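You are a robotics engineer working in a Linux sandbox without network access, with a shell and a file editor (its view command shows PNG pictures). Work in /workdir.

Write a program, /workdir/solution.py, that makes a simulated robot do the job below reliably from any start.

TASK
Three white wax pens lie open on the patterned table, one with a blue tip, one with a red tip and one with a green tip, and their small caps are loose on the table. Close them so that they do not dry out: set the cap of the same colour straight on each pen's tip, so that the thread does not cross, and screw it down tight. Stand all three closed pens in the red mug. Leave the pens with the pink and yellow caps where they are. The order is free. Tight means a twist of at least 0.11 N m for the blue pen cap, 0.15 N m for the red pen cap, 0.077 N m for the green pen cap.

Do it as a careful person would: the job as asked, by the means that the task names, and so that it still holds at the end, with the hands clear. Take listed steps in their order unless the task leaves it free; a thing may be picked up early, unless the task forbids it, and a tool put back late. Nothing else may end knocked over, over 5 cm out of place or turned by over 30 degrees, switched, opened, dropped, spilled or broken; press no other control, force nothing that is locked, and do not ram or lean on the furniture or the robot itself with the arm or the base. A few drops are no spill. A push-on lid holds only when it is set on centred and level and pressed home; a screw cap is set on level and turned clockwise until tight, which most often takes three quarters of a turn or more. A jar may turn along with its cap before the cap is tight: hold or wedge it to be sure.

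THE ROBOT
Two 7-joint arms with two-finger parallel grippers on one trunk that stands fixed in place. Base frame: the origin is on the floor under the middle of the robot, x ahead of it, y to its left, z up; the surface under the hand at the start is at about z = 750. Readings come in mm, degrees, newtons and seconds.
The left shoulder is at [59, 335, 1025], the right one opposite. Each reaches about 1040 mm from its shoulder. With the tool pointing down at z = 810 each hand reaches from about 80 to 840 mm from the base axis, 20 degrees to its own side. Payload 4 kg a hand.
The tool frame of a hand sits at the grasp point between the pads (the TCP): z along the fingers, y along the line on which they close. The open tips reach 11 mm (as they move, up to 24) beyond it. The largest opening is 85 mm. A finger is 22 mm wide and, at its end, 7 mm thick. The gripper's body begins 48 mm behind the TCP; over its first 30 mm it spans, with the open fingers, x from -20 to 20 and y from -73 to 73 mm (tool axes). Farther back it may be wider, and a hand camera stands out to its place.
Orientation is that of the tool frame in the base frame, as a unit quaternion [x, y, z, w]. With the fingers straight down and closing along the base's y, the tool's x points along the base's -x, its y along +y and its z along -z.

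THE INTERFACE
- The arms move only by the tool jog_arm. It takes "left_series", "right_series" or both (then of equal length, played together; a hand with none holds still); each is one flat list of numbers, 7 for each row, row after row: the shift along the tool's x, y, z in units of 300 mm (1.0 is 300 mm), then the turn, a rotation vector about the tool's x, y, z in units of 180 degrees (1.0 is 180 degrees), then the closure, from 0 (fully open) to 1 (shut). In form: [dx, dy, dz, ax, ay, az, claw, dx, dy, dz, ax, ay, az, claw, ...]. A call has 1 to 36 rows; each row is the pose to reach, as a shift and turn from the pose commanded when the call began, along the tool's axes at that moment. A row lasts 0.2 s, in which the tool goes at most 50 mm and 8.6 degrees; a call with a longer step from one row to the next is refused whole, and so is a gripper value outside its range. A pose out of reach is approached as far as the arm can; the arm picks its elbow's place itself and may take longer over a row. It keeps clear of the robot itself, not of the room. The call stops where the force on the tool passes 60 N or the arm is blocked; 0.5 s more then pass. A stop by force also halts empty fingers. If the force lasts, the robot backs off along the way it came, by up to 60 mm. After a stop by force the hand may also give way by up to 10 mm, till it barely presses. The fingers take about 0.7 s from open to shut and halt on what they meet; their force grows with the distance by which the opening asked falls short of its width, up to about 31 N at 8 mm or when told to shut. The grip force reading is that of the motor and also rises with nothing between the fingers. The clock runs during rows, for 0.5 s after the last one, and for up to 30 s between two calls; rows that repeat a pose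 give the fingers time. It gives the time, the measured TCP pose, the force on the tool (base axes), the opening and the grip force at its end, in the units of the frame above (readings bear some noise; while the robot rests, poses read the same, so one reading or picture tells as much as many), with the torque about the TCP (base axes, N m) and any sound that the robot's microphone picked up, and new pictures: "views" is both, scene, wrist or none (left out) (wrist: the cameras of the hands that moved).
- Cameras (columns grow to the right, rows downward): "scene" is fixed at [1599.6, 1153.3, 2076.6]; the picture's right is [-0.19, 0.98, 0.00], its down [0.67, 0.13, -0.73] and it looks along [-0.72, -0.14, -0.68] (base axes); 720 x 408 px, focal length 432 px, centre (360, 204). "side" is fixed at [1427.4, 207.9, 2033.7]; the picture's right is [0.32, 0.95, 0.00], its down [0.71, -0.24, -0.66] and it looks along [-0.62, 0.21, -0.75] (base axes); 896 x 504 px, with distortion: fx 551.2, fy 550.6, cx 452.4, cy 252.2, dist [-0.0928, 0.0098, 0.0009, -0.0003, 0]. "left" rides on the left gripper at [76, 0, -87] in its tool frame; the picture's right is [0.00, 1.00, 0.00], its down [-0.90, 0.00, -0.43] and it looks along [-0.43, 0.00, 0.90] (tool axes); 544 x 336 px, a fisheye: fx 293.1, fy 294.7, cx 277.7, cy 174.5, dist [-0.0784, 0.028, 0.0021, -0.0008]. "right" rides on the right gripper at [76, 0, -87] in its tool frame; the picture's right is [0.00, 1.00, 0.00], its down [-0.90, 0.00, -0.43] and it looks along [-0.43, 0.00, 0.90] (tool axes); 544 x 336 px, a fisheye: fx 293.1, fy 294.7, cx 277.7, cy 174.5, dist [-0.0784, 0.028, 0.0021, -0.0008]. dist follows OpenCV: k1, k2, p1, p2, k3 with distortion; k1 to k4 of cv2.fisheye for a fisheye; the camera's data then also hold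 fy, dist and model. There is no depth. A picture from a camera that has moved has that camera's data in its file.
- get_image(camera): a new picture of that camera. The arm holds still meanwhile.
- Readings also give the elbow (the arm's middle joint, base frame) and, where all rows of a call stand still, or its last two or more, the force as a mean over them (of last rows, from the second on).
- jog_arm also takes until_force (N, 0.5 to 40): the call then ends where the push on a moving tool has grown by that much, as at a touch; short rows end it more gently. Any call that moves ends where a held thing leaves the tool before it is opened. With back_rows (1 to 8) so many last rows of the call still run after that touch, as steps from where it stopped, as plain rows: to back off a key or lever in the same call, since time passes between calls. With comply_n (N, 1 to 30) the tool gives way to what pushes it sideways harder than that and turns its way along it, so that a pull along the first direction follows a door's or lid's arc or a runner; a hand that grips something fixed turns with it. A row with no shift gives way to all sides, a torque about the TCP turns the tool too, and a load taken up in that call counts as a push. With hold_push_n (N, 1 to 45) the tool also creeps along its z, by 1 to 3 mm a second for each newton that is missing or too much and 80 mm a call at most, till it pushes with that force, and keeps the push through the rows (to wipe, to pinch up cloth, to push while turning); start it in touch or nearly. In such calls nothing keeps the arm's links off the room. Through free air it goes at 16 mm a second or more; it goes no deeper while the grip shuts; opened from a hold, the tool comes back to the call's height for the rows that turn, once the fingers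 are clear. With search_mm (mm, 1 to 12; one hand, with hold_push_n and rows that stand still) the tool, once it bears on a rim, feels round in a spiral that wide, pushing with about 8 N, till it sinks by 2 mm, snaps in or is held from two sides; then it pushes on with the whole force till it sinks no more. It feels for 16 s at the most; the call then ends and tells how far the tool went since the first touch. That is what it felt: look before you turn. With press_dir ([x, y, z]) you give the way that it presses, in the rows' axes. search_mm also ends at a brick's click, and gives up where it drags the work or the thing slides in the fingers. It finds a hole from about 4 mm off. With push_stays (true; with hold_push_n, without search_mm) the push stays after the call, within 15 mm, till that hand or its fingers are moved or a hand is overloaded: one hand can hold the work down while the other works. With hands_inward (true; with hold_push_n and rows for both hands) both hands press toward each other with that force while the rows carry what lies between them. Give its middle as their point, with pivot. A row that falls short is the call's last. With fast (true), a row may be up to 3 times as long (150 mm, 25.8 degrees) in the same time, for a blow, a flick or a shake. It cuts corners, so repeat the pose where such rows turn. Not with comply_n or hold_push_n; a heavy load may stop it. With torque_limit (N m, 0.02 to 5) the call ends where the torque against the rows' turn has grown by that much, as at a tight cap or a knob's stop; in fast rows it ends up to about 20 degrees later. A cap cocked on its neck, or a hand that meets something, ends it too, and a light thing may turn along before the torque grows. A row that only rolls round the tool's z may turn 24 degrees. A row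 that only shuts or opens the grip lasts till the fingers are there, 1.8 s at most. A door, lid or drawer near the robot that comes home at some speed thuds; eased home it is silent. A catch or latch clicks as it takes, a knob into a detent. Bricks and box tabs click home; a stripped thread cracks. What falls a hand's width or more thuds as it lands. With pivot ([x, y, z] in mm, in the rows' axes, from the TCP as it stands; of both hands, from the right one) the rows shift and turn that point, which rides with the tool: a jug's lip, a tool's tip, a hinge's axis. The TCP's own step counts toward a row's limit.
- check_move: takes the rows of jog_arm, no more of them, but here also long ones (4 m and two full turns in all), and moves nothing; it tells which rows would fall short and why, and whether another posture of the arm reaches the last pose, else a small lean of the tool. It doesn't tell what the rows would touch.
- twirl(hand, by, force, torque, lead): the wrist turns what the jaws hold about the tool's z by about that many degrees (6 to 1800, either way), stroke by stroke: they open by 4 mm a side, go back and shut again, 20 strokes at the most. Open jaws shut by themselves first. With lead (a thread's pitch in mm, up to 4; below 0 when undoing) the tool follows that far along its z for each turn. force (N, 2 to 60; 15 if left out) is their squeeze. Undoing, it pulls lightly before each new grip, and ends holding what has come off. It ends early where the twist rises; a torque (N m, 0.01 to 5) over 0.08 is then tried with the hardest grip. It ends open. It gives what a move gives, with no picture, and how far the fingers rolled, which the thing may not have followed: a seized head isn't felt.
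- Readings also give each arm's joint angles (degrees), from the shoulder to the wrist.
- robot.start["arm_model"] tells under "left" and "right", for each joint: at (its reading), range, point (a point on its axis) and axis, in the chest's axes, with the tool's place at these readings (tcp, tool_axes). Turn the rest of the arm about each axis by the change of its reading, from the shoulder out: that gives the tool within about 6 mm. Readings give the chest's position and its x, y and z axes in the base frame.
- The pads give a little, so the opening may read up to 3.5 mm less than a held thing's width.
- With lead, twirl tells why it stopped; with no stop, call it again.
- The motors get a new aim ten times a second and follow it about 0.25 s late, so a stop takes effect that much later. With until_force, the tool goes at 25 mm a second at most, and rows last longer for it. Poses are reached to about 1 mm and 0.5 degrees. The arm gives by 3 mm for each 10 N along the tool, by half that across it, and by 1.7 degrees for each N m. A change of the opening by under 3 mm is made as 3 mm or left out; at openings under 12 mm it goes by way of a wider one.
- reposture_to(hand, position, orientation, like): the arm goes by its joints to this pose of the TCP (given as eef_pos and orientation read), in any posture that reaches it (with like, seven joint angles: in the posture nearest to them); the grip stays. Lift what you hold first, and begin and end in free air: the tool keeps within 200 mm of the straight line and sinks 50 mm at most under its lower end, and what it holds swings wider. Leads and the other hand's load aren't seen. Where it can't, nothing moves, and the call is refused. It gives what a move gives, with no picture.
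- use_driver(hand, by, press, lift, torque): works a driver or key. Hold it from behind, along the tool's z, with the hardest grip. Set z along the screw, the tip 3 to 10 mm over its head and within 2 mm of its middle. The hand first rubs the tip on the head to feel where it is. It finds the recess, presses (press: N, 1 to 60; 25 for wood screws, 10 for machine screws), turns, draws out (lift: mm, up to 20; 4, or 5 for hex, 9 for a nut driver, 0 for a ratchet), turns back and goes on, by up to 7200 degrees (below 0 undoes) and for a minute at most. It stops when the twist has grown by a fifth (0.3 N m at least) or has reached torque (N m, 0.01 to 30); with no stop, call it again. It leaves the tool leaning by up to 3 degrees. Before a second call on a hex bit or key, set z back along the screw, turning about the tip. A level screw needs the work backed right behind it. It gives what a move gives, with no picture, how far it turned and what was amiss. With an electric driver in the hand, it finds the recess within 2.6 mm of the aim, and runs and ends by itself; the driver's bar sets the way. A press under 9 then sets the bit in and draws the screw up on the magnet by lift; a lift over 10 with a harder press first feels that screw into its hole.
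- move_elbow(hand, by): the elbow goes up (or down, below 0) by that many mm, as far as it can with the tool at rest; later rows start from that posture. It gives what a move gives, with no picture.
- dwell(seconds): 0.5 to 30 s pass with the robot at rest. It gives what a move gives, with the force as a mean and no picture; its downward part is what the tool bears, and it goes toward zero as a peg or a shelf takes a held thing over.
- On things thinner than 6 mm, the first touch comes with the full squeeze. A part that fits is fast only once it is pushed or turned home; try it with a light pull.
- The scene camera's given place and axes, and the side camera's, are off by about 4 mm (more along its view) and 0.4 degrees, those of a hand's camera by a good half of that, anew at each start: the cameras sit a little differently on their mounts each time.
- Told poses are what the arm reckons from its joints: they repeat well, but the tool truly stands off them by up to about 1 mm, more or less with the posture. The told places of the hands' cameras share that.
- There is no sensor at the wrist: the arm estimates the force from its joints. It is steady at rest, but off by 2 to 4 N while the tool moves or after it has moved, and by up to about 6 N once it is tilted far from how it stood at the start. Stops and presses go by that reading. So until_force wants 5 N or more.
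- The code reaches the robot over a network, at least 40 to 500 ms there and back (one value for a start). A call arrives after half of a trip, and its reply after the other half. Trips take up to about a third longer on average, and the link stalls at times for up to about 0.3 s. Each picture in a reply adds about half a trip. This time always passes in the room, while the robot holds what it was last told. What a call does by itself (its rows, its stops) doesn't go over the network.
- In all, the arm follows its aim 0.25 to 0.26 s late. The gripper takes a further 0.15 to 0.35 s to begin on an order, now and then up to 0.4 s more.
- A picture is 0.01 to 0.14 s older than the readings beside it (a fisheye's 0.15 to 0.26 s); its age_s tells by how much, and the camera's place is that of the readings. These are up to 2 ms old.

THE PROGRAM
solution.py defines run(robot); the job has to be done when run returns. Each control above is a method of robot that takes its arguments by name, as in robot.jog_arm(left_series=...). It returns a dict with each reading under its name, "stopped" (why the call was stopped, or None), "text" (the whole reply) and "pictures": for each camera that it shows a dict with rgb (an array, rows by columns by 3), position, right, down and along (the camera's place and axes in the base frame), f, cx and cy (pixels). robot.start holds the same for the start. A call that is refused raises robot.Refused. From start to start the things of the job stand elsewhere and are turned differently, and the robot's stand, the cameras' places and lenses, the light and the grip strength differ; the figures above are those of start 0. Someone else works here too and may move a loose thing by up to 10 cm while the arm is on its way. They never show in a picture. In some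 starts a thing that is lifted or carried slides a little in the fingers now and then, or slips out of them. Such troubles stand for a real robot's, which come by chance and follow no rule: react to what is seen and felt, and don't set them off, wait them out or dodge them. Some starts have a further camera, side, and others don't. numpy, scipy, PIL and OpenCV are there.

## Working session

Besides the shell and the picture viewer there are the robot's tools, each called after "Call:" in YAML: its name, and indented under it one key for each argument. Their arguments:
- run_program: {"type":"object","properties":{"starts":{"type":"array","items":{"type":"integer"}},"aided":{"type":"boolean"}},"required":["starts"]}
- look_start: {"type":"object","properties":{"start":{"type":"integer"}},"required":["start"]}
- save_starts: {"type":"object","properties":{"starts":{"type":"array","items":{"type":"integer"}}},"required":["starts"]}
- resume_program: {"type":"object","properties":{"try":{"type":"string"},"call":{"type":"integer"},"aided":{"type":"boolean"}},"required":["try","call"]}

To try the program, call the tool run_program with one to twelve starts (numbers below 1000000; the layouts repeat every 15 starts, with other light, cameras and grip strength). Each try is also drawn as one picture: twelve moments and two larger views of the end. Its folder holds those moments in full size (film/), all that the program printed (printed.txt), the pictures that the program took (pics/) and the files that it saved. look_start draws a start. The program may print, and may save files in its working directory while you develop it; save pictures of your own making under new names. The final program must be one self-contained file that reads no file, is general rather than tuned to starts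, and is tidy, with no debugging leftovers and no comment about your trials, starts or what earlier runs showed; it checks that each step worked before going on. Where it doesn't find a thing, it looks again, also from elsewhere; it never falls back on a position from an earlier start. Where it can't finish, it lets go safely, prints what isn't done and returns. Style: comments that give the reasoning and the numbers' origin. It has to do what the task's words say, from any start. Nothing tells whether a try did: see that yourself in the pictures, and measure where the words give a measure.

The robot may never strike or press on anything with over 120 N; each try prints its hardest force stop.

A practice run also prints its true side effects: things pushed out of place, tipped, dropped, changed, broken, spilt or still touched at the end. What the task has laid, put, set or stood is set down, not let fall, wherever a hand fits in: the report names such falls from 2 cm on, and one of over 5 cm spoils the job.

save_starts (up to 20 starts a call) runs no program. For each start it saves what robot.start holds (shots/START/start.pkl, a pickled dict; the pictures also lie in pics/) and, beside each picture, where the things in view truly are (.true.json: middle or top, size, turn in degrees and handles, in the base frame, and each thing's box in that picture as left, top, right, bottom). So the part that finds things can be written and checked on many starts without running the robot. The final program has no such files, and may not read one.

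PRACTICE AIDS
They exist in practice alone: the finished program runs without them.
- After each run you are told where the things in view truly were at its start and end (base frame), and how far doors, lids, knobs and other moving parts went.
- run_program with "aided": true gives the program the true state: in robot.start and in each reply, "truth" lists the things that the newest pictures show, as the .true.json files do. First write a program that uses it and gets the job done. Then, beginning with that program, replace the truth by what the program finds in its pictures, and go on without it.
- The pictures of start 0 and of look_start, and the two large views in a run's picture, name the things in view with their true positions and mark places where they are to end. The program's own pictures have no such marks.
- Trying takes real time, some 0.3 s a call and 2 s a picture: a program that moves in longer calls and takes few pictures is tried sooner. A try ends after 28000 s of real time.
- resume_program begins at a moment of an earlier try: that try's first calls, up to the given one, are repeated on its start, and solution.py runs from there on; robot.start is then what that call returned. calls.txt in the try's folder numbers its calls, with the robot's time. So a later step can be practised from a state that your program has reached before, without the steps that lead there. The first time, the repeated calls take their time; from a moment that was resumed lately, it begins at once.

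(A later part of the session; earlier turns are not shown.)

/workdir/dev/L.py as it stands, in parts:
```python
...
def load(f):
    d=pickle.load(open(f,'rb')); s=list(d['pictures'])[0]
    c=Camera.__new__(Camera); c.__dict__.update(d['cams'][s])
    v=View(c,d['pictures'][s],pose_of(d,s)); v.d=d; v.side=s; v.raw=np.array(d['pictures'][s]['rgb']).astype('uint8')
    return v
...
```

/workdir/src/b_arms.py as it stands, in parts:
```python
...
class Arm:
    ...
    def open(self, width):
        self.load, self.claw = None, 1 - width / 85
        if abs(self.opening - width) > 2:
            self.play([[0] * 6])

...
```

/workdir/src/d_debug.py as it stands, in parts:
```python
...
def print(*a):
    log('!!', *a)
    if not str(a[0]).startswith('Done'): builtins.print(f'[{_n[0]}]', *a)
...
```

```bash
cd /workdir && cat src/a_vision.py
```

```text
"""Close three wax pens with their caps and stand them in the red mug.

The left hand picks up a pen and holds it tip up.  The right hand picks up the
cap, sets it on under the eyes of both hand cameras and screws it tight.  The
left hand carries the closed pen into the mug's mouth, where the right one takes
it over and lowers it on to the floor.  What slips is looked for and picked up
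again, and what is held askew is put down and taken anew.

Lengths are in mm, angles in degrees.  A pose is a pair (position, axes), with
the frame's axes as the columns of a matrix.
"""
import itertools
from dataclasses import dataclass, replace

import cv2
import numpy as np
from scipy.ndimage import map_coordinates
from scipy.optimize import least_squares
from scipy.spatial.transform import Rotation

# ------------------------------------------------------------------ the things

# Twist that counts as tight (N m), from the task, in the order of work.  Red
# goes last, since a red cap is the hardest to tell from the red mug.
TIGHT = {'blue': 0.11, 'green': 0.077, 'red': 0.15}
TABLE = 750.0

# Sizes, measured in close-up pictures.  Lengths along a pen count from its
# flat rear end, along a cap from its mouth, along the mug from its foot.
RADIUS = 11.0           # of barrel, collar and cap alike
COLLAR = 80.0           # here the white barrel ends and the coloured head begins
NECK_TOP = 97.5         # a cap that is off centre comes to rest here
PEN_LENGTH = 111.0
CAP_LENGTH = 28.0
MOUTH_SEATED = 88.3     # the cap's mouth where the thread begins to take
MOUTH_TIGHT = 86.3      # and where it ends, half a turn later
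CLOSED_LENGTH = MOUTH_TIGHT + CAP_LENGTH
MUG_RADIUS, MUG_INSIDE, MUG_HEIGHT = 39.0, 36.0, 95.0
RIM, FLOOR = TABLE + MUG_HEIGHT, TABLE + 7.0    # heights in the mug
PEN_TOPS = FLOOR + CLOSED_LENGTH
MUG = 'red', 'mug'      # things go by colour and kind

# The coloured part of each thing, as convex pieces of rings (length, radius).
SHAPES = {
    'open pen': [[(COLLAR, 11.1), (83.3, 11.1), (85.8, 8.4)],
                 [(83, 8.55), (93, 8.55), (96.5, 7.2), (98.2, 4)],
                 [(95, 4.7), (102.5, 3), (105.3, 1.35)],
                 [(103, 1.35), (110.8, 1.35)]],
    'closed pen': [[(COLLAR, 11.1), (83.3, 11.1)],
                   [(83, 10.65), (MOUTH_TIGHT + 27, 10.65), (MOUTH_TIGHT + 27.6, 10)]],
    'cap': [[(0, 10.65), (27, 10.65), (27.6, 10)]],
    'mug': [[(MUG_HEIGHT, MUG_RADIUS), (50, MUG_RADIUS), (3, MUG_RADIUS)]],
}
BARREL = [(4, RADIUS - 1), (COLLAR - 4, RADIUS - 1)]

TIPS = 23.5             # shut on a pen, the fingers end this far beyond the TCP
UP = np.array([0.0, 0.0, 1.0])


def unit(vector):
    return np.asarray(vector, float) / np.linalg.norm(vector)


def heading(azimuth):
    return np.array([np.cos(np.radians(azimuth)), np.sin(np.radians(azimuth)), 0.0])


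def turn(vector):
    """The matrix of a rotation vector in degrees."""
    return cv2.Rodrigues(np.radians(np.asarray(vector, float)))[0]


def frame(x, z):
    """Axes with this z, and with x as near to the given one as can be."""
    z = unit(z)
    y = unit(np.cross(z, x))
    return np.column_stack([np.cross(y, z), y, z])


def angle(a, b):
    return np.degrees(np.arctan2(np.linalg.norm(np.cross(a, b)), np.dot(a, b)))


def apart(a, b):
    """Distance as seen from above."""
    return np.linalg.norm(np.asarray(a)[..., :2] - np.asarray(b)[..., :2], axis=-1)


CIRCLE = np.array([heading(azimuth) for azimuth in range(0, 360, 10)])


@dataclass(eq=False)
class Thing:
    """A body of revolution: the point its lengths count from, and its axis."""
    kind: str
    colour: str
    base: np.ndarray
    axis: np.ndarray
    match: float = 0.0

    def at(self, length):
        return self.base + length * self.axis

    def points(self, rings=None):
        """Points all round these rings (length, radius), or round the whole coloured part."""
        rings = rings or sum(SHAPES[self.kind], [])
        circle = CIRCLE @ frame(np.eye(3)[abs(self.axis).argmin()], self.axis).T
        return np.vstack([self.at(length) + radius * circle for length, radius in rings])

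    def out_of(self, pose):
        return replace(self, base=pose[0] + pose[1] @ self.base, axis=pose[1] @ self.axis)

    def into(self, pose):
        return replace(self, base=(self.base - pose[0]) @ pose[1], axis=self.axis @ pose[1])

    def flipped(self):
        return replace(self, base=self.at(self.length), axis=-self.axis)

    @property
    def length(self):
        return CAP_LENGTH if self.kind == 'cap' else CLOSED_LENGTH

    @property
    def middle(self):
        return self.at(self.length / 2)

    @property
    def lying(self):
        return abs(self.axis[2]) < 0.5

    @property
    def key(self):
        return self.colour, self.kind

    def __str__(self):
        return f'the {self.colour} {self.kind}'


# ---------------------------------------------------------------------- seeing

class Camera:
    """A hand's fisheye camera, set up from its picture at the start."""

    # Edges of a fully open finger pad in the tool frame: from, to, and the way
    # to the brighter side.  The first three bound the pad's light grey flank,
    # the last two its dark face.
    PAD_EDGES = [((11, 44.15, -24), (11, 44.15, 6), (0, 1, 0)),
                 ((11, 49.45, -24), (11, 49.45, -2), (0, -1, 0)),
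                 ((11, 44.5, -26.25), (11, 49.2, -26.25), (0, 0, 1)),
                 ((-10.1, 42.5, -22), (-10.1, 42.5, 7), (0, -1, 0)),
                 ((-8, 42.75, 11), (8, 42.75, 11), (0, -1, 0))]

    def __init__(self, picture, pose):
        self.focal = np.array([picture['f'], picture['fy']])
        self.centre = np.array([picture['cx'], picture['cy']]) - 0.5
        self.angles = np.linspace(0, 1.5, 600)
        self.radii = self.angles * np.polyval([*picture['dist'][::-1], 1], self.angles ** 2)
        self.place = (np.asarray(picture['position']) - pose[0]) @ pose[1]
        self.axes = pose[1].T @ frame(picture['right'], picture['along'])
        rgb = np.asarray(picture['rgb'], np.float32)
        self.place += self.mount_error(rgb)
        # Half of the cloth is white, so the brightest quarter of the picture is.
        least = rgb.min(axis=2)
        self.white = np.median(rgb[least >= np.percentile(least, 75)], axis=0)
        # White may be overexposed; the cloth's teal, whose blue is 0.97 of its green, is not.
        red, green, blue = cv2.split(rgb / self.white)
        teal = (red < 0.7 * green) & (green > 0.3)
        if teal.mean() > 0.05:
            self.white[2] *= np.median(blue[teal] / green[teal]) / 0.97

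    def pixels(self, local):
        """Pixels of points that are given in the camera's axes."""
        off_axis = np.linalg.norm(local[..., :2], axis=-1, keepdims=True) + 1e-9
        radius = np.interp(np.arctan2(off_axis, local[..., 2:]), self.angles, self.radii)
        return self.centre + self.focal * radius * local[..., :2] / off_axis

    def rays(self, pixels):
        flat = (pixels - self.centre) / self.focal
        radius = np.linalg.norm(flat, axis=-1, keepdims=True) + 1e-9
        off_axis = np.interp(radius, self.radii, self.angles)
        return np.concatenate([flat / radius * np.sin(off_axis), np.cos(off_axis)], axis=-1)

    def mount_error(self, rgb):
        """How far the camera sits from its told place, judged by the fingers.

        The told place is some 2 mm off on each axis, while a cap has to be
        centred to within 1 mm.  Ever finer grids look for the shift that lays
        the pads' edges on steps in brightness.
        """
        points = np.vstack([np.linspace(a, b, 12) for a, b, _ in self.PAD_EDGES])
        brighter = np.repeat([side for _, _, side in self.PAD_EDGES], 12, axis=0)
        points, brighter = (np.vstack([one, one * [1, -1, 1]]) for one in (points, brighter))
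        shift = np.zeros(3)
        for step, count, blur in ((1.0, 9, 2.0), (0.3, 5, 1.0), (0.08, 5, 0.8)):
            light = cv2.GaussianBlur(np.log(rgb.max(axis=2) + 10), (0, 0), blur)
            grid = shift + step * np.array(list(itertools.product(range(-count, count + 1), repeat=3)))
            contrast = 0
            for side in (1, -1):
                beside = points + side * 0.55 * blur * brighter
                at = self.pixels((beside - self.place - grid[:, None]) @ self.axes)
                contrast += side * map_coordinates(light, [at[..., 1], at[..., 0]], order=1, mode='nearest')
            shift = grid[np.tanh(contrast / 0.7).sum(axis=1).argmax()]
        return shift


class View:
    """One picture of a hand's camera, and the tool's pose when it was taken."""

    def __init__(self, camera, picture, pose):
        self.camera, self.pose = camera, pose
        self.eye = pose[0] + pose[1] @ camera.place
        self.axes = pose[1] @ camera.axes
        raw = cv2.GaussianBlur(np.asarray(picture['rgb'], np.float32), (0, 0), 0.7)
        self.rgb = rgb = raw / camera.white
        red, green, blue = cv2.split(rgb)
        blue[raw[..., 2] > 245] *= 1.25     # the lit top of a blue thing may be overexposed
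        self.light = rgb.max(axis=2)
        scale = self.light + 0.08       # keeps the grain of black parts colourless
        self.white = (self.light - rgb.min(axis=2)) / scale < 0.22
        # Green equals blue in both colours of the cloth, white and teal, so
        # their difference shows the green and the blue things alone.  Each
        # tint is scaled to about 1 on the plastic; a second term shuts out
        # yellow, deep blue and orange.
        self.tints = {
            'green': np.minimum(green - blue, green - red) / scale / 0.28,
            'blue': np.minimum(blue - green, green - red) / scale / 0.17,
            'red': (red - np.maximum(green, blue) - abs(green - blue)) / scale / 0.5,
        }
        self.teal = ((green - red) / scale > 0.3) & (abs(0.97 * green - blue) / scale < 0.05)

    def pixels(self, points):
        return self.camera.pixels((points - self.eye) @ self.axes)

    def on_level(self, pixels, height):
        """Where the rays of these pixels meet a level plane."""
        rays = self.camera.rays(pixels) @ self.axes.T
        return self.eye + rays * (height - self.eye[2]) / np.minimum(rays[..., 2:], -0.01)

    def remoteness(self, spot):
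        """The distance at which a look straight down would show the table as coarsely."""
        return np.sum((self.eye - spot) ** 2) / max(self.eye[2] - spot[2], 1.0)

    def outlines(self, colour):
        """The outlines of all patches of this colour of 50 pixels or more.

        Each point is moved across the outline to where the colour changes
        fastest.  Points with no clear change are left out: there the patch is
        only a glow that the plastic throws on a finger.
        """
        traced, _ = cv2.findContours(np.uint8(self.tints[colour] > 0.5), cv2.RETR_EXTERNAL, cv2.CHAIN_APPROX_NONE)
        across = np.arange(-2.5, 3.0, 0.5)
        outlines = []
        for line in (line[:, 0].astype(float) for line in traced if cv2.contourArea(line) > 50):
            along = np.roll(line, 2, axis=0) - np.roll(line, -2, axis=0)
            normals = along[:, ::-1] * [1, -1] / (np.linalg.norm(along, axis=1, keepdims=True) + 1e-9)
            samples = np.float32(line[:, None] + across[:, None] * normals[:, None])
            changes = np.diff(cv2.remap(self.rgb, samples, None, cv2.INTER_LINEAR,
                                        borderMode=cv2.BORDER_REPLICATE), axis=1)
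            whole = changes.sum(axis=1)
            weights = np.maximum((changes * whole[:, None]).sum(axis=2), 1e-6) ** 3
            shifts = weights @ (across[1:] - 0.25) / weights.sum(axis=1)
            clear = np.linalg.norm(whole, axis=1) > 0.13
            if clear.sum() >= 15:
                outlines.append((line + shifts[:, None] * normals)[clear])
        return outlines

    def hull(self, points):
        """The convex polygon that these points span in the picture."""
        corners = self.pixels(points)
        return corners[cv2.convexHull(np.float32(corners), returnPoints=False)[:, 0]]

    def outside(self, points, pixels):
        """How far each pixel lies outside that polygon (inside: below 0)."""
        corners = self.hull(points)
        sides = np.roll(corners, -1, axis=0) - corners
        normals = sides[:, ::-1] * [1, -1] / (np.linalg.norm(sides, axis=1, keepdims=True) + 1e-9)
        return (pixels @ normals.T - (corners * normals).sum(axis=1)).max(axis=1)

    def area(self, points):
        """That polygon as a mask."""
        return cv2.fillConvexPoly(np.zeros(self.light.shape, np.uint8), np.int32(self.hull(points).round()), 1) > 0

    def mean(self, image, points):
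        """The mean of an image over that polygon."""
        values = image[self.area(points)]
        return values.sum() / max(len(values), 1)

    def whiteness(self, pen):
        """The white share of a barrel, as far as the head leaves it in sight."""
        values = self.white[self.area(pen.points(BARREL)) & ~self.area(pen.points())]
        return values.sum() / max(len(values), 1)

    def beyond(self, thing, pixels):
        """How far each pixel lies outside the thing's coloured part."""
        pieces = SHAPES[thing.kind]
        distance = np.min([self.outside(thing.points(rings), pixels) for rings in pieces], axis=0)
        # The first ring of a pen or mug bounds something white, the barrel or
        # the inside, which hides the colour when it faces the camera.
        first, second = (thing.at(length) for length, _ in pieces[0][:2])
        if thing.kind != 'cap' and (self.eye - first) @ (first - second) > 0:
            distance = np.maximum(distance, -self.outside(thing.points(pieces[0][:1]), pixels))
        return distance

    def facing(self, cap):
        """From 1 where a cap's top faces the camera to -1 where its mouth does."""
        return unit(self.eye - cap.middle) @ cap.axis

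    def oriented(self, cap):
        """The cap the right way round, going by the end that faces the camera.

        The mouth has under 0.45 of the brightness of the lit plastic, the top over 0.55.
        """
        cap = cap if self.facing(cap) > 0 else cap.flipped()
        lit = np.percentile([0, *self.light[self.area(cap.points())]], 85)
        return cap if self.mean(self.light, cap.points([(CAP_LENGTH, 6)])) >= 0.5 * lit else cap.flipped()

    def match(self, thing):
        """Up to 1: the colour fills the thing's shape and ends there, and a barrel is white."""
        corners = self.hull(thing.points())
        size = np.array(self.light.shape[::-1])
        if (corners < -3).any() or (corners > size + 2).any():
            return 0.0
        low, high = np.clip([corners.min(axis=0) - 5, corners.max(axis=0) + 6], 0, size).astype(int)
        box = np.mgrid[low[0]:high[0], low[1]:high[1]].reshape(2, -1).T
        distance = self.beyond(thing, box)
        if thing.kind == 'cap' and self.facing(thing) < 0:      # too dark in its mouth to show a colour
            distance[self.outside(thing.points([(0, RADIUS - 2)]), box) < 0] = 0
        tint = self.tints[thing.colour][box[:, 1], box[:, 0]]
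        inside, around = tint[distance < -0.5], tint[(distance > 0.5) & (distance < 3)]
        if min(len(inside), len(around)) < 30:
            return 0.0
        # A strong tint spreads further in the blur, so it is taken to end where it has halved.
        match = np.mean(inside > 0.5) - np.mean(around > 0.5 * max(1.0, np.median(inside)))
        if thing.kind.endswith('pen'):      # coloured print takes up to a tenth of a barrel
            match -= max(0.0, 0.9 - self.whiteness(thing))
        return match


def fit(misses, guess, doubt, scales):
    """The parameters, within about `doubt` of the guess, that make the misses small.

    Misses (pixels) far over the scale count for little, so an outline may run
    along a finger or another thing for part of its way.
    """
    guess, doubt = np.asarray(guess, float), np.asarray(doubt, float)

    def costs(change, scale):
        miss = misses(guess + change * doubt) / scale
        return np.append(miss / np.sqrt(1 + miss ** 2), change)

    change = np.zeros(len(guess))
    for scale in scales:
        change = least_squares(costs, change, args=(scale,), ftol=1e-4, max_nfev=25).x
    return guess + change * doubt


def fit_on_table(view, outline, kind, colour, lying):
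    """The thing of this kind, lying or standing, that best explains an outline."""
    # The middle of the coloured part, along the axis.
    middle = {'open pen': 89, 'closed pen': 97, 'cap': 14, 'mug': 35}[kind]
    height = TABLE + (RADIUS if lying else middle)
    outline = outline[::1 + len(outline) // 120]

    def placed(x, y, azimuth):
        axis = heading(azimuth) if lying else UP
        return Thing(kind, colour, np.array([x, y, height]) - middle * axis, axis)

    def roughness(guess):
        thing = placed(*guess)
        barrel = view.whiteness(thing) if kind.endswith('pen') else 0
        return np.log(np.minimum(abs(view.beyond(thing, outline)), 5).mean()) - 3 * barrel

    x, y, _ = view.on_level(outline.mean(axis=0), height)
    shifts = range(-42, 43, 6) if kind == 'mug' else [0]        # a handle draws the outline's middle aside
    guesses = [(x + dx, y + dy, azimuth) for dx in shifts for dy in shifts for azimuth in range(0, 1 + 359 * lying, 15)]
    things = [placed(*fit(lambda values: view.beyond(placed(*values), outline), guess, (30, 30, 30), (4, 1.5)))
              for guess in sorted(guesses, key=roughness)[:4]]
    things = [view.oriented(thing) if kind == 'cap' else thing for thing in things]
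    return max((replace(thing, match=view.match(thing)) for thing in things), key=lambda thing: thing.match)


def things_in(view, colour, kinds, known=()):
    """Each patch of this colour as the thing on the table that it matches best."""
    def likelihood(thing):
        # Seen at a slant, a cap has much the same outline standing and lying.
        # Then it is taken to stand, unless it is known to lie there.
        lies = any(old.key == thing.key and old.lying and apart(old.middle, thing.middle) < 15 for old in known)
        unsure = thing.kind == 'cap' and angle(view.eye - thing.middle, UP) > 30
        return thing.match - 0.12 * (unsure and thing.lying != lies)

    things = []
    for outline in view.outlines(colour):
        spot = view.on_level(outline.mean(axis=0), TABLE + RADIUS)
        if view.remoteness(spot) > 910:     # 3 mm of table to a pixel
            continue
        # In square mm, a head shows about 350, a cap 400 to 700, the mug thousands.
        # The mug's opening takes a bite out of its patch, unlike that of a round knob.
        area, whole = (cv2.contourArea(line) * (np.linalg.norm(spot - view.eye) / view.camera.focal[0]) ** 2
                       for line in (np.float32(outline), cv2.convexHull(np.float32(outline))))
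        fits = [fit_on_table(view, outline, kind, colour, lying)
                for kind in kinds if (1500 < area < 0.94 * whole if kind == 'mug' else 180 < area < 4000)
                for lying in ((False,) if kind == 'mug' else (False, True))]
        if fits:
            things.append(max(fits, key=likelihood))
    return things


def caps_in(view, mug):
    """By colour, where the caps of the pens in a mug are."""
    caps = {}
    for colour, tint in view.tints.items():
        broad = cv2.morphologyEx(np.uint8(tint > 0.5), cv2.MORPH_OPEN, np.ones((7, 7)))   # unlike the mug's lip
        pixels = np.argwhere(broad)[:, ::-1]
        inside, above = (apart(view.on_level(pixels, height), mug.base) < MUG_INSIDE - 3 for height in (RIM, PEN_TOPS))
        if inside.sum() > 100:      # a sixth of a cap
            caps[colour] = view.on_level(pixels[inside | above].mean(axis=0), (FLOOR + COLLAR + PEN_TOPS) / 2)
    return caps


def gripped(thing):
    """The thing, in the tool frame, as the closing fingers leave it: midway between them."""
    return replace(thing, base=thing.base * [1, 0, 1], axis=unit(thing.axis * [1, 0, 1]))


# By how much a thing may have shifted along, and turned about, the tool's axes:
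# between shut fingers it can only slide in their plane.
HELD = (4, 0.5, 3, 0.5, 2.5, 0.5)
LOOSE = (3, 3, 3, 4, 4, 4)


def fit_held(views, loads):
    """Where the things are that the hands have between their fingers.

    `loads` has, by side: the tool's pose, the thing in the tool frame as last
    known, and HELD or LOOSE.  The result has the things in their tool frames,
    and the left arm's error in position as against the right one's.  A camera
    that sees both things fixes how they stand to each other across its view,
    whatever the arms' errors are.
    """
    def placed(values):
        things = {}
        for (side, (_, thing, _)), change in zip(loads.items(), values[5:].reshape(-1, 6)):
            length = CAP_LENGTH / 2 if thing.kind == 'cap' else MOUTH_SEATED
            axis = turn(change[3:]) @ thing.axis
            things[side] = replace(thing, base=thing.at(length) + change[:3] - length * axis, axis=axis)
        return things

    def seen_from(viewer, values):
        errors = {'left': values[:3], 'right': 0}
        return [thing.out_of((loads[side][0][0] + errors[side] - errors[viewer], loads[side][0][1]))
                for side, thing in placed(values).items()]

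    def beyond(viewer, values, pixels):
        # Blur makes a camera's outlines a fraction of a pixel too fat or too lean.
        fat = values[3 if viewer == 'left' else 4]
        return np.min([views[viewer].beyond(thing, pixels) for thing in seen_from(viewer, values)], axis=0) - fat

    def misses(values):
        # Neighbouring points of an outline share their error, so only every third one counts.
        return np.concatenate([np.maximum(beyond(viewer, values, pixels[::3]), least[::3])
                               for viewer, (pixels, least) in outlines.items()])

    doubt = np.concatenate([(1.5, 1.5, 1.5, 0.3, 0.3), *(doubt for _, _, doubt in loads.values())])
    guess = np.zeros(len(doubt))
    outlines = {}
    for viewer, view in views.items():
        pixels = np.vstack([np.zeros((0, 2)), *view.outlines(loads[viewer][1].colour)])
        pixels = pixels[beyond(viewer, guess, pixels) < 40]
        at_finger = np.zeros(len(pixels), bool)
        if 'right' in loads and loads['right'][2] is HELD:
            position, axes = loads['right'][0]
            for side in (1, -1):
                finger = np.array(list(itertools.product((-12, 12), (10 * side, 18 * side), (-14, TIPS + 4))))
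                at_finger |= view.outside(position + finger @ axes.T, pixels) < 0
        # The right camera sees the cap's glow on the pads beside it.  For the
        # left one a finger hides part of the cap, which may reach further there.
        if viewer == 'right':
            pixels, at_finger = pixels[~at_finger], at_finger[~at_finger]
        outlines[viewer] = pixels, np.where(at_finger, -0.5, -np.inf)
    values = fit(misses, guess, doubt, (8, 3, 1))
    things = placed(values)
    for index, thing in enumerate(things.values()):     # the share of it that shows its colour
        thing.match = max(view.mean(view.tints[thing.colour] > 0.5,
                                    seen_from(viewer, values)[index].points(SHAPES[thing.kind][:2][-1]))
                          for viewer, view in views.items())
    return things, values[:3]
```

```bash
cd /workdir && ls runs | tail -20; grep -h '!!\|==' runs/018_start14/log.txt | cut -c1-170 | head -70; cat dev/t4.py; cat dev/t5.py
```

```text
012_start4
012_start5
012_start6
012_start8
012_start9
013_start3
014_start3
015_start3
016_start2
016_start5
017_start3
017_start7
017_start9
018_start1
018_start11
018_start14
018_start2
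018_start4
018_start9
019_start11
== pick_up the blue open pen cpu 6 real 28
== present_pen blue cpu 12 real 94
== pick_up the blue cap cpu 12 real 120
== set_cap_on blue cpu 14 real 170
== tighten blue the blue open pen cpu 16 real 263
== carry_to_mug cpu 17 real 316
== stand_in_mug the red mug cpu 19 real 388
== pick_up the green open pen cpu 20 real 438
== present_pen green cpu 24 real 481
== pick_up the green cap cpu 24 real 497
== set_cap_on green cpu 27 real 552
!! Trouble: the green cap slipped out of the right hand
== back_off cpu 27 real 561
== pick_up the green cap cpu 29 real 592
== set_cap_on green cpu 31 real 632
!! Trouble: the green cap slipped out of the right hand
== back_off cpu 32 real 642
== pick_up the green cap cpu 33 real 669
== put_down right cpu 38 real 737
== pick_up the green cap cpu 38 real 781
== put_down right cpu 40 real 835
!! Trouble: reposture_to was refused: it found no way there; nothing moved
== back_off cpu 40 real 836
== put_down right cpu 40 real 848
!! Trouble: reposture_to was refused: it found no way there; nothing moved
== back_off cpu 40 real 849
== put_down right cpu 40 real 855
!! Trouble: reposture_to was refused: it found no way there; nothing moved
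== back_off cpu 40 real 857
== put_down right cpu 40 real 864
!! Trouble: reposture_to was refused: it found no way there; nothing moved
== back_off cpu 40 real 865
== put_down right cpu 40 real 873
!! Trouble: reposture_to was refused: it found no way there; nothing moved
== back_off cpu 40 real 874
== put_down right cpu 40 real 879
!! Trouble: reposture_to was refused: it found no way there; nothing moved
== back_off cpu 40 real 881
== put_down right cpu 40 real 884
!! Trouble: reposture_to was refused: it found no way there; nothing moved
== back_off cpu 41 real 886
== put_down right cpu 41 real 889
!! Trouble: reposture_to was refused: it found no way there; nothing moved
== back_off cpu 41 real 890
== put_down right cpu 41 real 894
!! Trouble: reposture_to was refused: it found no way there; nothing moved
== back_off cpu 41 real 895
== put_down right cpu 41 real 900
!! Trouble: reposture_to was refused: it found no way there; nothing moved
== back_off cpu 41 real 901
== put_down right cpu 41 real 905
!! Trouble: reposture_to was refused: it found no way there; nothing moved
== back_off cpu 41 real 907
== put_down right cpu 41 real 911
!! Trouble: reposture_to was refused: it found no way there; nothing moved
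== back_off cpu 41 real 912
== put_down right cpu 41 real 916
!! Trouble: reposture_to was refused: it found no way there; nothing moved
== back_off cpu 41 real 917
== put_down right cpu 41 real 920
!! Trouble: reposture_to was refused: it found no way there; nothing moved
== back_off cpu 41 real 921
== put_down right cpu 41 real 924
!! Trouble: reposture_to was refused: it found no way there; nothing moved
== back_off cpu 41 real 926
== put_down right cpu 41 real 928
!! Trouble: reposture_to was refused: it found no way there; nothing moved
== back_off cpu 42 real 929
== put_down right cpu 42 real 931
!! Trouble: reposture_to was refused: it found no way there; nothing moved

# ---- practice: tumble caps and look at both ends
def _t4(self):
    right = self.right
    for arm in (self.left, right): self.survey(arm)
    for colour in TIGHT:
        cap = self.find(colour, 'cap')
        # lay it down: take at +60, put down at -30
        global grasps, setting_down
        g0, s0 = grasps, setting_down
        grasps = lambda t: [(l, p) for l, p in g0(t) if l == 60 and right.reaches(*p) and not self.left.reaches(*p)]
        self.pick_up(cap)
        grasps = g0
        setting_down = lambda load: (1, -30, False)
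        self.put_down(right)
        setting_down = s0
        cap = self.seen[colour, 'cap']
        for az in (0, 180):
            for d in (170, 55):
                axes = down(azimuth_of(cap.axis) + az, -30)
                pose = cap.at(14) - (19 + d) * axes[:, 2], axes
                arm = right if right.reaches(*pose) else self.left
                if not arm.reaches(*pose): continue
                self.travel(arm, (approach((cap.at(14) - 19 * axes[:, 2], axes))[0], axes)); arm.open(OPEN); arm.line(*pose)
                view = arm.view()
                for t in things_in(view, colour, ['cap']):
                    if apart(t.at(14), cap.at(14)) > 40: continue
                    y = t if view.facing(t) > 0 else t.flipped()
                    r = view.mean(view.light, y.points([(28, 6)])) / np.percentile(view.light[view.area(y.points())], 85)
                    print('END', colour, 'top' if az == 0 else 'mouth', d, f'facing {view.facing(t):.2f} ratio {r:.2f} match {t.match:.2f}', t.at(14) - cap.at(14))
            self.right.rise(TRAVEL); self.left.rise(TRAVEL)
Job.run = _t4

def _t5(self):
    left, right = self.left, self.right
    def show(n): log('E', n, np.array(self.readings['left_elbow']), left.joints.round())
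    self.rest(right, 520); self.rest(left)
    p0, a0 = right.pose
    for wy in (-335, -200, -100, 0, 100):
        row = []
        for wx in (170, 210, 250, 290, 330):
            axes = down(30 if wy < 0 else 0, 60); pos = np.array([wx, wy, 930]) + 310 * axes[:, 2]
            if np.linalg.norm(np.array([wx, wy, 930]) - right.shoulder) < 260: row.append('near'); continue
            r = robot_.check_move(right_series=[float(v) for v in (*(pos - p0) @ a0 / 300, *Rotation.from_matrix(a0.T @ axes).as_rotvec() / np.pi, 0)])
            row.append(r['text'][:200].replace('\n', ' '))
        log('C', wy, *row, sep='\n   ') if 0 else [log('C', wy, wx, t) for wx, t in zip((170, 210, 250, 290, 330), row)]
    left.swing(np.array([480, 290, 880.]), down(265)); show('down')
    left.line(np.array([480, 290, 880.]), LEVEL); show('level')
    self.call('move_elbow', hand='left', by=250); show('raised')
    left.line(MIDDLE, LEVEL); show('middle')
    for m in ((336, -289), (711, -251), (480, -390), (386, -154)):
        mug = Thing('mug', 'red', at_height(m, TABLE), UP)
        right.swing(at_height(mug.base - [0, 135, 0], LOOKOUT), down(0, 15 * (m[0] > 650)))
        axes = self.level_at(mug)
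        left.rise(945); left.line(at_height(m, 945) - 15 * axes[:, 2], axes); show(f'over {m}')
        left.line(left.pose[0] - 70 * UP, axes, step=5); show('dip')
        left.line(left.pose[0] - 140 * axes[:, 2]); show('back')
        left.line(MIDDLE, LEVEL); show('middle')
Job.run = _t5
```

```bash
cd /workdir && grep -h '!!\|==' runs/018_start9/log.txt | cut -c1-170 | head -70; grep -l 'leant' runs/*/log.txt runs/*/printed.txt 2>/dev/null; python3 - <<'E'
import pickle,glob
d=pickle.load(open('shots/0/start.pkl','rb'))
import numpy as np
np.set_printoptions(precision=2,suppress=True)
for s in ('left','right'):
    m=d['arm_model'][s]
    for k,v in m.items(): print(s,k,np.array(v).tolist())
E
```

```text
== pick_up the blue open pen cpu 10 real 62
== present_pen blue cpu 13 real 121
== pick_up the blue cap cpu 13 real 148
== set_cap_on blue cpu 15 real 197
== tighten blue the blue open pen cpu 17 real 281
== carry_to_mug cpu 18 real 341
== stand_in_mug the red mug cpu 19 real 411
== pick_up the green open pen cpu 21 real 458
== present_pen green cpu 25 real 495
== pick_up the green cap cpu 25 real 509
== set_cap_on green cpu 28 real 560
== tighten green the green open pen cpu 29 real 629
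== carry_to_mug cpu 30 real 673
== stand_in_mug the red mug cpu 31 real 734
== pick_up the red open pen cpu 32 real 775
== present_pen red cpu 34 real 803
== pick_up the red cap cpu 34 real 816
!! Trouble: the red cap slipped out of the right hand
== back_off cpu 35 real 854
== pick_up the red cap cpu 35 real 876
== put_down right cpu 37 real 911
== pick_up the red cap cpu 37 real 934
== put_down right cpu 38 real 963
!! Trouble: reposture_to was refused: it found no way there; nothing moved
== back_off cpu 38 real 964
== put_down right cpu 38 real 971
!! Trouble: reposture_to was refused: it found no way there; nothing moved
== back_off cpu 38 real 972
== put_down right cpu 38 real 979
!! Trouble: reposture_to was refused: it found no way there; nothing moved
== back_off cpu 38 real 979
== put_down right cpu 38 real 986
!! Trouble: reposture_to was refused: it found no way there; nothing moved
== back_off cpu 38 real 986
== put_down right cpu 38 real 991
!! Trouble: reposture_to was refused: it found no way there; nothing moved
== back_off cpu 38 real 992
== put_down right cpu 38 real 995
!! Trouble: reposture_to was refused: it found no way there; nothing moved
== back_off cpu 38 real 995
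== put_down right cpu 38 real 998
!! Trouble: reposture_to was refused: it found no way there; nothing moved
== back_off cpu 38 real 999
== put_down right cpu 38 real 1002
!! Trouble: reposture_to was refused: it found no way there; nothing moved
== back_off cpu 38 real 1002
== put_down right cpu 38 real 1005
!! Trouble: reposture_to was refused: it found no way there; nothing moved
== back_off cpu 39 real 1006
== put_down right cpu 39 real 1009
!! Trouble: reposture_to was refused: it found no way there; nothing moved
== back_off cpu 39 real 1009
== put_down right cpu 39 real 1012
!! Trouble: reposture_to was refused: it found no way there; nothing moved
== back_off cpu 39 real 1013
== put_down right cpu 39 real 1015
!! Trouble: reposture_to was refused: it found no way there; nothing moved
== back_off cpu 39 real 1016
== put_down left cpu 39 real 1018
== put_down right cpu 39 real 1039
!! Trouble: reposture_to was refused: it found no way there; nothing moved
== back_off cpu 39 real 1046
!! Trouble: reposture_to was refused: it found no way there; nothing moved
!! Done: the blue pen is closed tight and stands in the mug
!! Done: the green pen is closed tight and stands in the mug
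!! Not done: the red pen is not closed tight and not seen in the mug
runs/018_start11/log.txt
runs/002_start0/printed.txt
left at [-8.0, 27.2, -37.46, 83.16, 16.67, 75.3, 149.41]
left range [[-175.0, 175.0], [-126.0, 126.0], [-175.0, 175.0], [2.0, 145.0], [-175.0, 175.0], [-117.0, 117.0], [-175.0, 175.0]]
left point [[60.0, 330.0, -128.4], [59.3, 335.3, 0.0], [153.6, 355.0, 187.1], [246.1, 362.9, 376.0], [416.8, 254.7, 324.8], [504.9, 202.4, 297.9], [504.7, 202.2, 130.4]]
left axis [[0.0, 0.0, -1.0], [-0.1392, 0.9903, 0.0], [0.4526, 0.0636, 0.8894], [0.4252, 0.8614, -0.278], [0.8322, -0.4928, -0.2542], [0.5094, 0.8605, -0.0005], [-0.0007, -0.0002, -1.0]]
left slides [False, False, False, False, False, False, False]
left tcp [504.6, 202.1, -11.6]
left tool_axes [[-1.0, 0.0006, 0.0007], [0.0006, 1.0, -0.0002], [-0.0007, -0.0002, -1.0]]
right at [-21.07, 34.25, -57.89, 89.18, 29.84, 73.26, 138.89]
right range [[-175.0, 175.0], [-126.0, 126.0], [-175.0, 175.0], [2.0, 145.0], [-175.0, 175.0], [-117.0, 117.0], [-175.0, 175.0]]
right point [[60.0, -330.0, -128.4], [58.1, -335.0, 0.0], [166.3, -383.5, 173.9], [273.8, -421.4, 350.8], [421.3, -285.4, 294.0], [497.7, -218.6, 263.5], [497.7, -218.3, 96.1]]
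right axis [[0.0, 0.0, 1.0], [0.3596, 0.9331, 0.0], [-0.5252, 0.2024, -0.8266], [-0.4622, 0.7477, 0.4768], [-0.7219, -0.6295, 0.2873], [-0.6572, 0.7537, 0.0001], [-0.0005, -0.0006, 1.0]]
right slides [False, False, False, False, False, False, False]
right tcp [497.7, -218.2, -46.0]
right tool_axes [[-1.0, 0.0005, -0.0005], [0.0005, 1.0, 0.0006], [0.0005, 0.0006, -1.0]]
```

```bash
cd /workdir && awk '/real 669/,/real 836/' runs/018_start14/log.txt | cut -c1-220; echo; awk '/real 876/,/real 964/' runs/018_start9/log.txt | cut -c1-220
```

```text
== pick_up the green cap cpu 33 real 669
  [129] 251.9 reposture_to r [441.7  33.5 945.3] op 21.6 85.2 F [-0.5  0.3 -1.7] [ -1  31 -57 110  46  28 155]
  [130] picture right
      see green cap [493.9 112.6 761. ] axis [0.56, 0.83, 0.0] m 1.00 ERR [0.9 0.6 0. ] yaw -34.0 tilt 90
      see red cap [360.2 129.6 764. ] axis [0.0, 0.0, 1.0] m 1.00 ERR [ 0.2 -0.4  0. ] yaw -90.0 tilt 0
      see red open pen [385.3 228.9 761. ] axis [-1.0, -0.0, 0.0] m 0.97 ERR [ 0.3 -1.1  0. ] yaw -90.0 tilt 90
  [131] 255.2 jog_arm l [479.8 342.8 880. ] op 21.6 85.2 F [-1.6  0.6 -1.8] [-61  86 -51  78 -18  85 127]
  [132] 259.3 reposture_to r [493.9 113.2 944.8] op 21.6 85.2 F [-1.5  0.1  0.1] [ 25  61 -68  51  54  93 164]
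  [133] picture right
      see green cap [493.8 111.8 761. ] axis [0.56, 0.83, -0.0] m 1.00 ERR [ 0.8 -0.2  0. ] yaw -34.0 tilt 90
      see red open pen [385.8 229.3 761. ] axis [-1.0, 0.0, 0.0] m 0.99 ERR [ 0.8 -0.7  0. ] yaw -90.0 tilt 90
      see red cap [360.7 129.6 764. ] axis [0.0, 0.0, 1.0] m 0.99 ERR [ 0.7 -0.4  0. ] yaw -90.0 tilt 0
  [134] 262.7 jog_arm r [494.  113.1 945. ] op 21.6 40.4 F [-1.5  0.2  0. ] [ 25  61 -68  51  54  93 164]
  [135] 264.4 jog_arm r [493.2 111.4 831.5] op 21.6 40.4 F [-0.6  0.6 -0.5] [ 22  68 -66  61  59  81 160]
  [136] picture right
      see red open pen [385.3 229.3 761. ] axis [-1.0, 0.01, 0.0] m 0.99 ERR [ 0.3 -0.7  0. ] yaw -90.0 tilt 90
      see green cap [493.9 112.6 761. ] axis [0.55, 0.83, 0.0] m 0.99 ERR [0.9 0.6 0. ] yaw -34.0 tilt 90
      see red cap [360.2 129.7 764. ] axis [0.0, 0.0, 1.0] m 0.99 ERR [ 0.2 -0.3  0. ] yaw -90.0 tilt 0
  [137] 267.3 jog_arm r [494.  112.3 831.8] op 21.6 40.4 F [-0.5  0.4 -0.3] [ 22  68 -66  61  59  81 160]
  [138] 270.7 jog_arm r [493.9 113.3 776.5] op 21.6 40.4 F [-0.5  0.9 -0.8] [ 22  73 -64  63  62  76 158]
  [139] 272.5 jog_arm r [493.9 113.2 776.6] op 21.6 22.0 F [ 0.2  1.3 -0.2] [ 22  73 -65  64  62  76 158]
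  [140] 274.1 jog_arm r [494.1 113.  864.5] op 21.6 22.0 F [ 0.1  0.1 -1. ] [ 23  66 -67  59  57  84 162]
== put_down right cpu 38 real 737
  [141] 284.3 reposture_to r [479.7  60.2 864.9] op 21.6 21.6 F [-0.5 -0.1 -0.9] [ 31  47 -23  73  19  64 -26]
  [142] 285.7 jog_arm r [479.1  59.1 801.6] op 21.6 21.6 F [-1.4  0.5 -1.4] [ 32  52 -21  76  20  56 -27]
  [143] 288.1 jog_arm r [479.8  59.3 778.9] op 21.6 21.6 F [-0.4  0.6  0.9] [ 32  54 -20  77  21  53 -27] stopped in row 9 (right hand): the force on the tool changed by as much as was asked; the commanded pose now lies 
  [144] 289.7 jog_arm r [479.8  59.2 778.8] op 21.6 39.6 F [-0.2  0.9  0.1] [ 32  54 -20  77  21  53 -27]
  [145] 291.1 jog_arm r [479.5  59.7 833.8] op 21.6 39.6 F [-0.6  0.  -0.8] [ 32  49 -22  75  19  60 -26]
== pick_up the green cap cpu 38 real 781
  [146] 292.9 jog_arm r [479.6  59.2 945.2] op 21.6 39.6 F [-0.2  1.2 -1.3] [ 32  42 -23  66  16  75 -23]
  [147] 300.6 reposture_to r [398.3  12.6 945.4] op 21.6 39.6 F [-0.5  0.3 -0.3] [ 29  17 -28 118  49  26 114]
  [148] picture right
      see red cap [360.6 129.3 764. ] axis [0.0, 0.0, 1.0] m 1.00 ERR [ 0.6 -0.7  0. ] yaw -90.0 tilt 0
      see green cap [483.4  56.9 761. ] axis [-0.87, -0.49, 0.0] m 0.99 ERR [ 1.4 -0.1  0. ] yaw 120.0 tilt 90
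      see red open pen [385.7 229.2 761. ] axis [-1.0, -0.01, 0.0] m 0.97 ERR [ 0.7 -0.8  0. ] yaw -90.0 tilt 90
  [149] 303.7 jog_arm r [451.3  38.9 825.1] op 21.6 39.6 F [-1.8  1.  -2. ] [ 51  35   3 117  91   8  71]
  [150] picture right
      see red cap [360.  130.3 764. ] axis [0.0, 0.0, 1.0] m 1.00 ERR [0.  0.3 0. ] yaw -90.0 tilt 0
      see green cap [482.8  57.7 761. ] axis [-0.87, -0.49, 0.0] m 0.99 ERR [0.8 0.7 0. ] yaw 120.0 tilt 90
  [151] 305.8 jog_arm r [451.3  38.9 825.2] op 21.6 39.6 F [-1.6  0.6 -2. ] [ 51  35   3 117  91   8  72]
  [152] 309.2 jog_arm r [473.9  53.3 777.2] op 21.6 39.6 F [-1.4 -0.6 -1.5] [ 44  43  -6 113 111  14  54]
  [153] 310.9 jog_arm r [474.   53.4 777.3] op 21.6 22.4 F [-1.2 -0.6 -1.3] [ 44  43  -6 113 111  14  54]
  [154] 313.3 jog_arm r [473.8  53.2 864.4] op 21.6 22.4 F [-0.3 -0.3 -1.8] [ 35  34 -18 110  66  20 102]
== put_down right cpu 40 real 835
!! Trouble: reposture_to was refused: it found no way there; nothing moved
== back_off cpu 40 real 836

== pick_up the red cap cpu 35 real 876
  [183] 368.9 reposture_to r [334.7 132.9 944.8] op 21.6 84.8 F [-0.1 -0.4  0.2] [ 60  34 -24  91  50  64  72]
  [184] picture right
      see red cap [429.3 130.3 761. ] axis [1.0, -0.02, 0.0] m 1.00 ERR [-0.7  0.3  0. ] yaw -91.0 tilt 90
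  [185] 372.4 reposture_to r [429.  130.3 945.1] op 21.6 84.8 F [ 0.5 -1.1 -1.6] [ 40  46 -26  61  19  78 116]
  [186] picture right
      see red cap [430.1 130.4 761. ] axis [1.0, -0.02, 0.0] m 1.00 ERR [0.1 0.4 0. ] yaw -91.0 tilt 90
  [187] 375.1 jog_arm r [428.9 130.3 945.3] op 21.6 40.0 F [ 0.5 -1.  -1.5] [ 40  46 -26  61  19  78 116]
  [188] 376.9 jog_arm r [430.  130.9 831.3] op 21.6 40.0 F [ 1.7 -0.9  0. ] [ 39  52 -25  70  22  62 114]
  [189] picture right
      see red cap [430.  129.9 761. ] axis [1.0, -0.01, 0.0] m 1.00 ERR [-0.  -0.1  0. ] yaw -91.0 tilt 90
  [190] 378.7 jog_arm r [430.3 130.2 831.5] op 21.6 40.0 F [ 2.3 -0.9  0. ] [ 39  52 -25  70  22  62 114]
  [191] 382.1 jog_arm r [429.9 129.3 775.8] op 21.6 40.0 F [ 0.8  0.8 -0.2] [ 39  56 -24  73  24  56 113]
  [192] 383.7 jog_arm r [430.2 129.3 776.9] op 21.6 22.1 F [0.6 0.1 0.2] [ 39  56 -24  73  24  56 113]
  [193] 385.3 jog_arm r [429.6 129.6 864.7] op 21.6 22.1 F [ 1.2 -0.7 -0.5] [ 39  50 -25  68  20  66 115]
== put_down right cpu 37 real 911
  [194] 393.2 reposture_to r [480.   60.  864.8] op 21.6 22.1 F [ 0.3 -1.2 -0.9] [ 31  47 -24  73  19  64 -26]
  [195] 394.8 jog_arm r [480.1  59.6 801.6] op 21.6 22.1 F [ 0.7 -1.2  0.8] [ 32  52 -21  76  20  56 -28]
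  [196] 397.1 jog_arm r [479.5  59.8 776.6] op 21.6 22.1 F [-0.3  0.  -0.5] [ 32  54 -21  78  21  52 -28]
  [197] 398.7 jog_arm r [479.5  59.8 776.6] op 21.6 40.0 F [-0.3  0.  -0.6] [ 32  54 -21  78  21  52 -28]
  [198] 400.1 jog_arm r [479.3  59.6 832.5] op 21.6 40.0 F [ 1.1 -1.5 -0.1] [ 32  49 -22  75  19  59 -26]
== pick_up the red cap cpu 37 real 934
  [199] 401.9 jog_arm r [479.6  59.5 944.2] op 21.6 40.0 F [ 1.3 -1.   0.2] [ 31  43 -25  66  17  74 -24]
  [200] 409.7 reposture_to r [398.6  12.4 945.3] op 21.6 40.0 F [-0.4 -1.9 -0.3] [ 30  17 -27 118  49  26 115]
  [201] picture right
      see red cap [481.2  58.3 761. ] axis [-0.87, -0.5, 0.0] m 1.00 ERR [-0.8  1.3  0. ] yaw 120.0 tilt 90
  [202] 412.2 jog_arm r [448.8  40.3 824.8] op 21.6 40.0 F [ 1.9 -2.  -0.6] [ 51  35   3 117  93   8  70]
  [203] picture right
      see red cap [481.7  57.9 761. ] axis [-0.87, -0.5, 0.0] m 1.00 ERR [-0.3  0.9  0. ] yaw 120.0 tilt 90
  [204] 413.9 jog_arm r [449.9  39.3 825.1] op 21.6 40.0 F [ 1.1 -1.3 -0.5] [ 51  35   3 117  93   7  70]
  [205] 417.2 jog_arm r [473.3  53.7 777.3] op 21.6 40.0 F [-0.7 -1.8 -0.9] [ 42  43  -7 113 112  14  55]
  [206] 419.0 jog_arm r [473.2  53.6 777.2] op 21.6 22.4 F [-0.9 -2.  -0.9] [ 42  43  -7 113 112  14  55]
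  [207] 421.2 jog_arm r [472.7  53.5 864.8] op 21.6 22.4 F [ 0.6 -1.8  1.2] [ 76  37  42 112 118 -18  41]
== put_down right cpu 38 real 963
!! Trouble: reposture_to was refused: it found no way there; nothing moved
== back_off cpu 38 real 964
```

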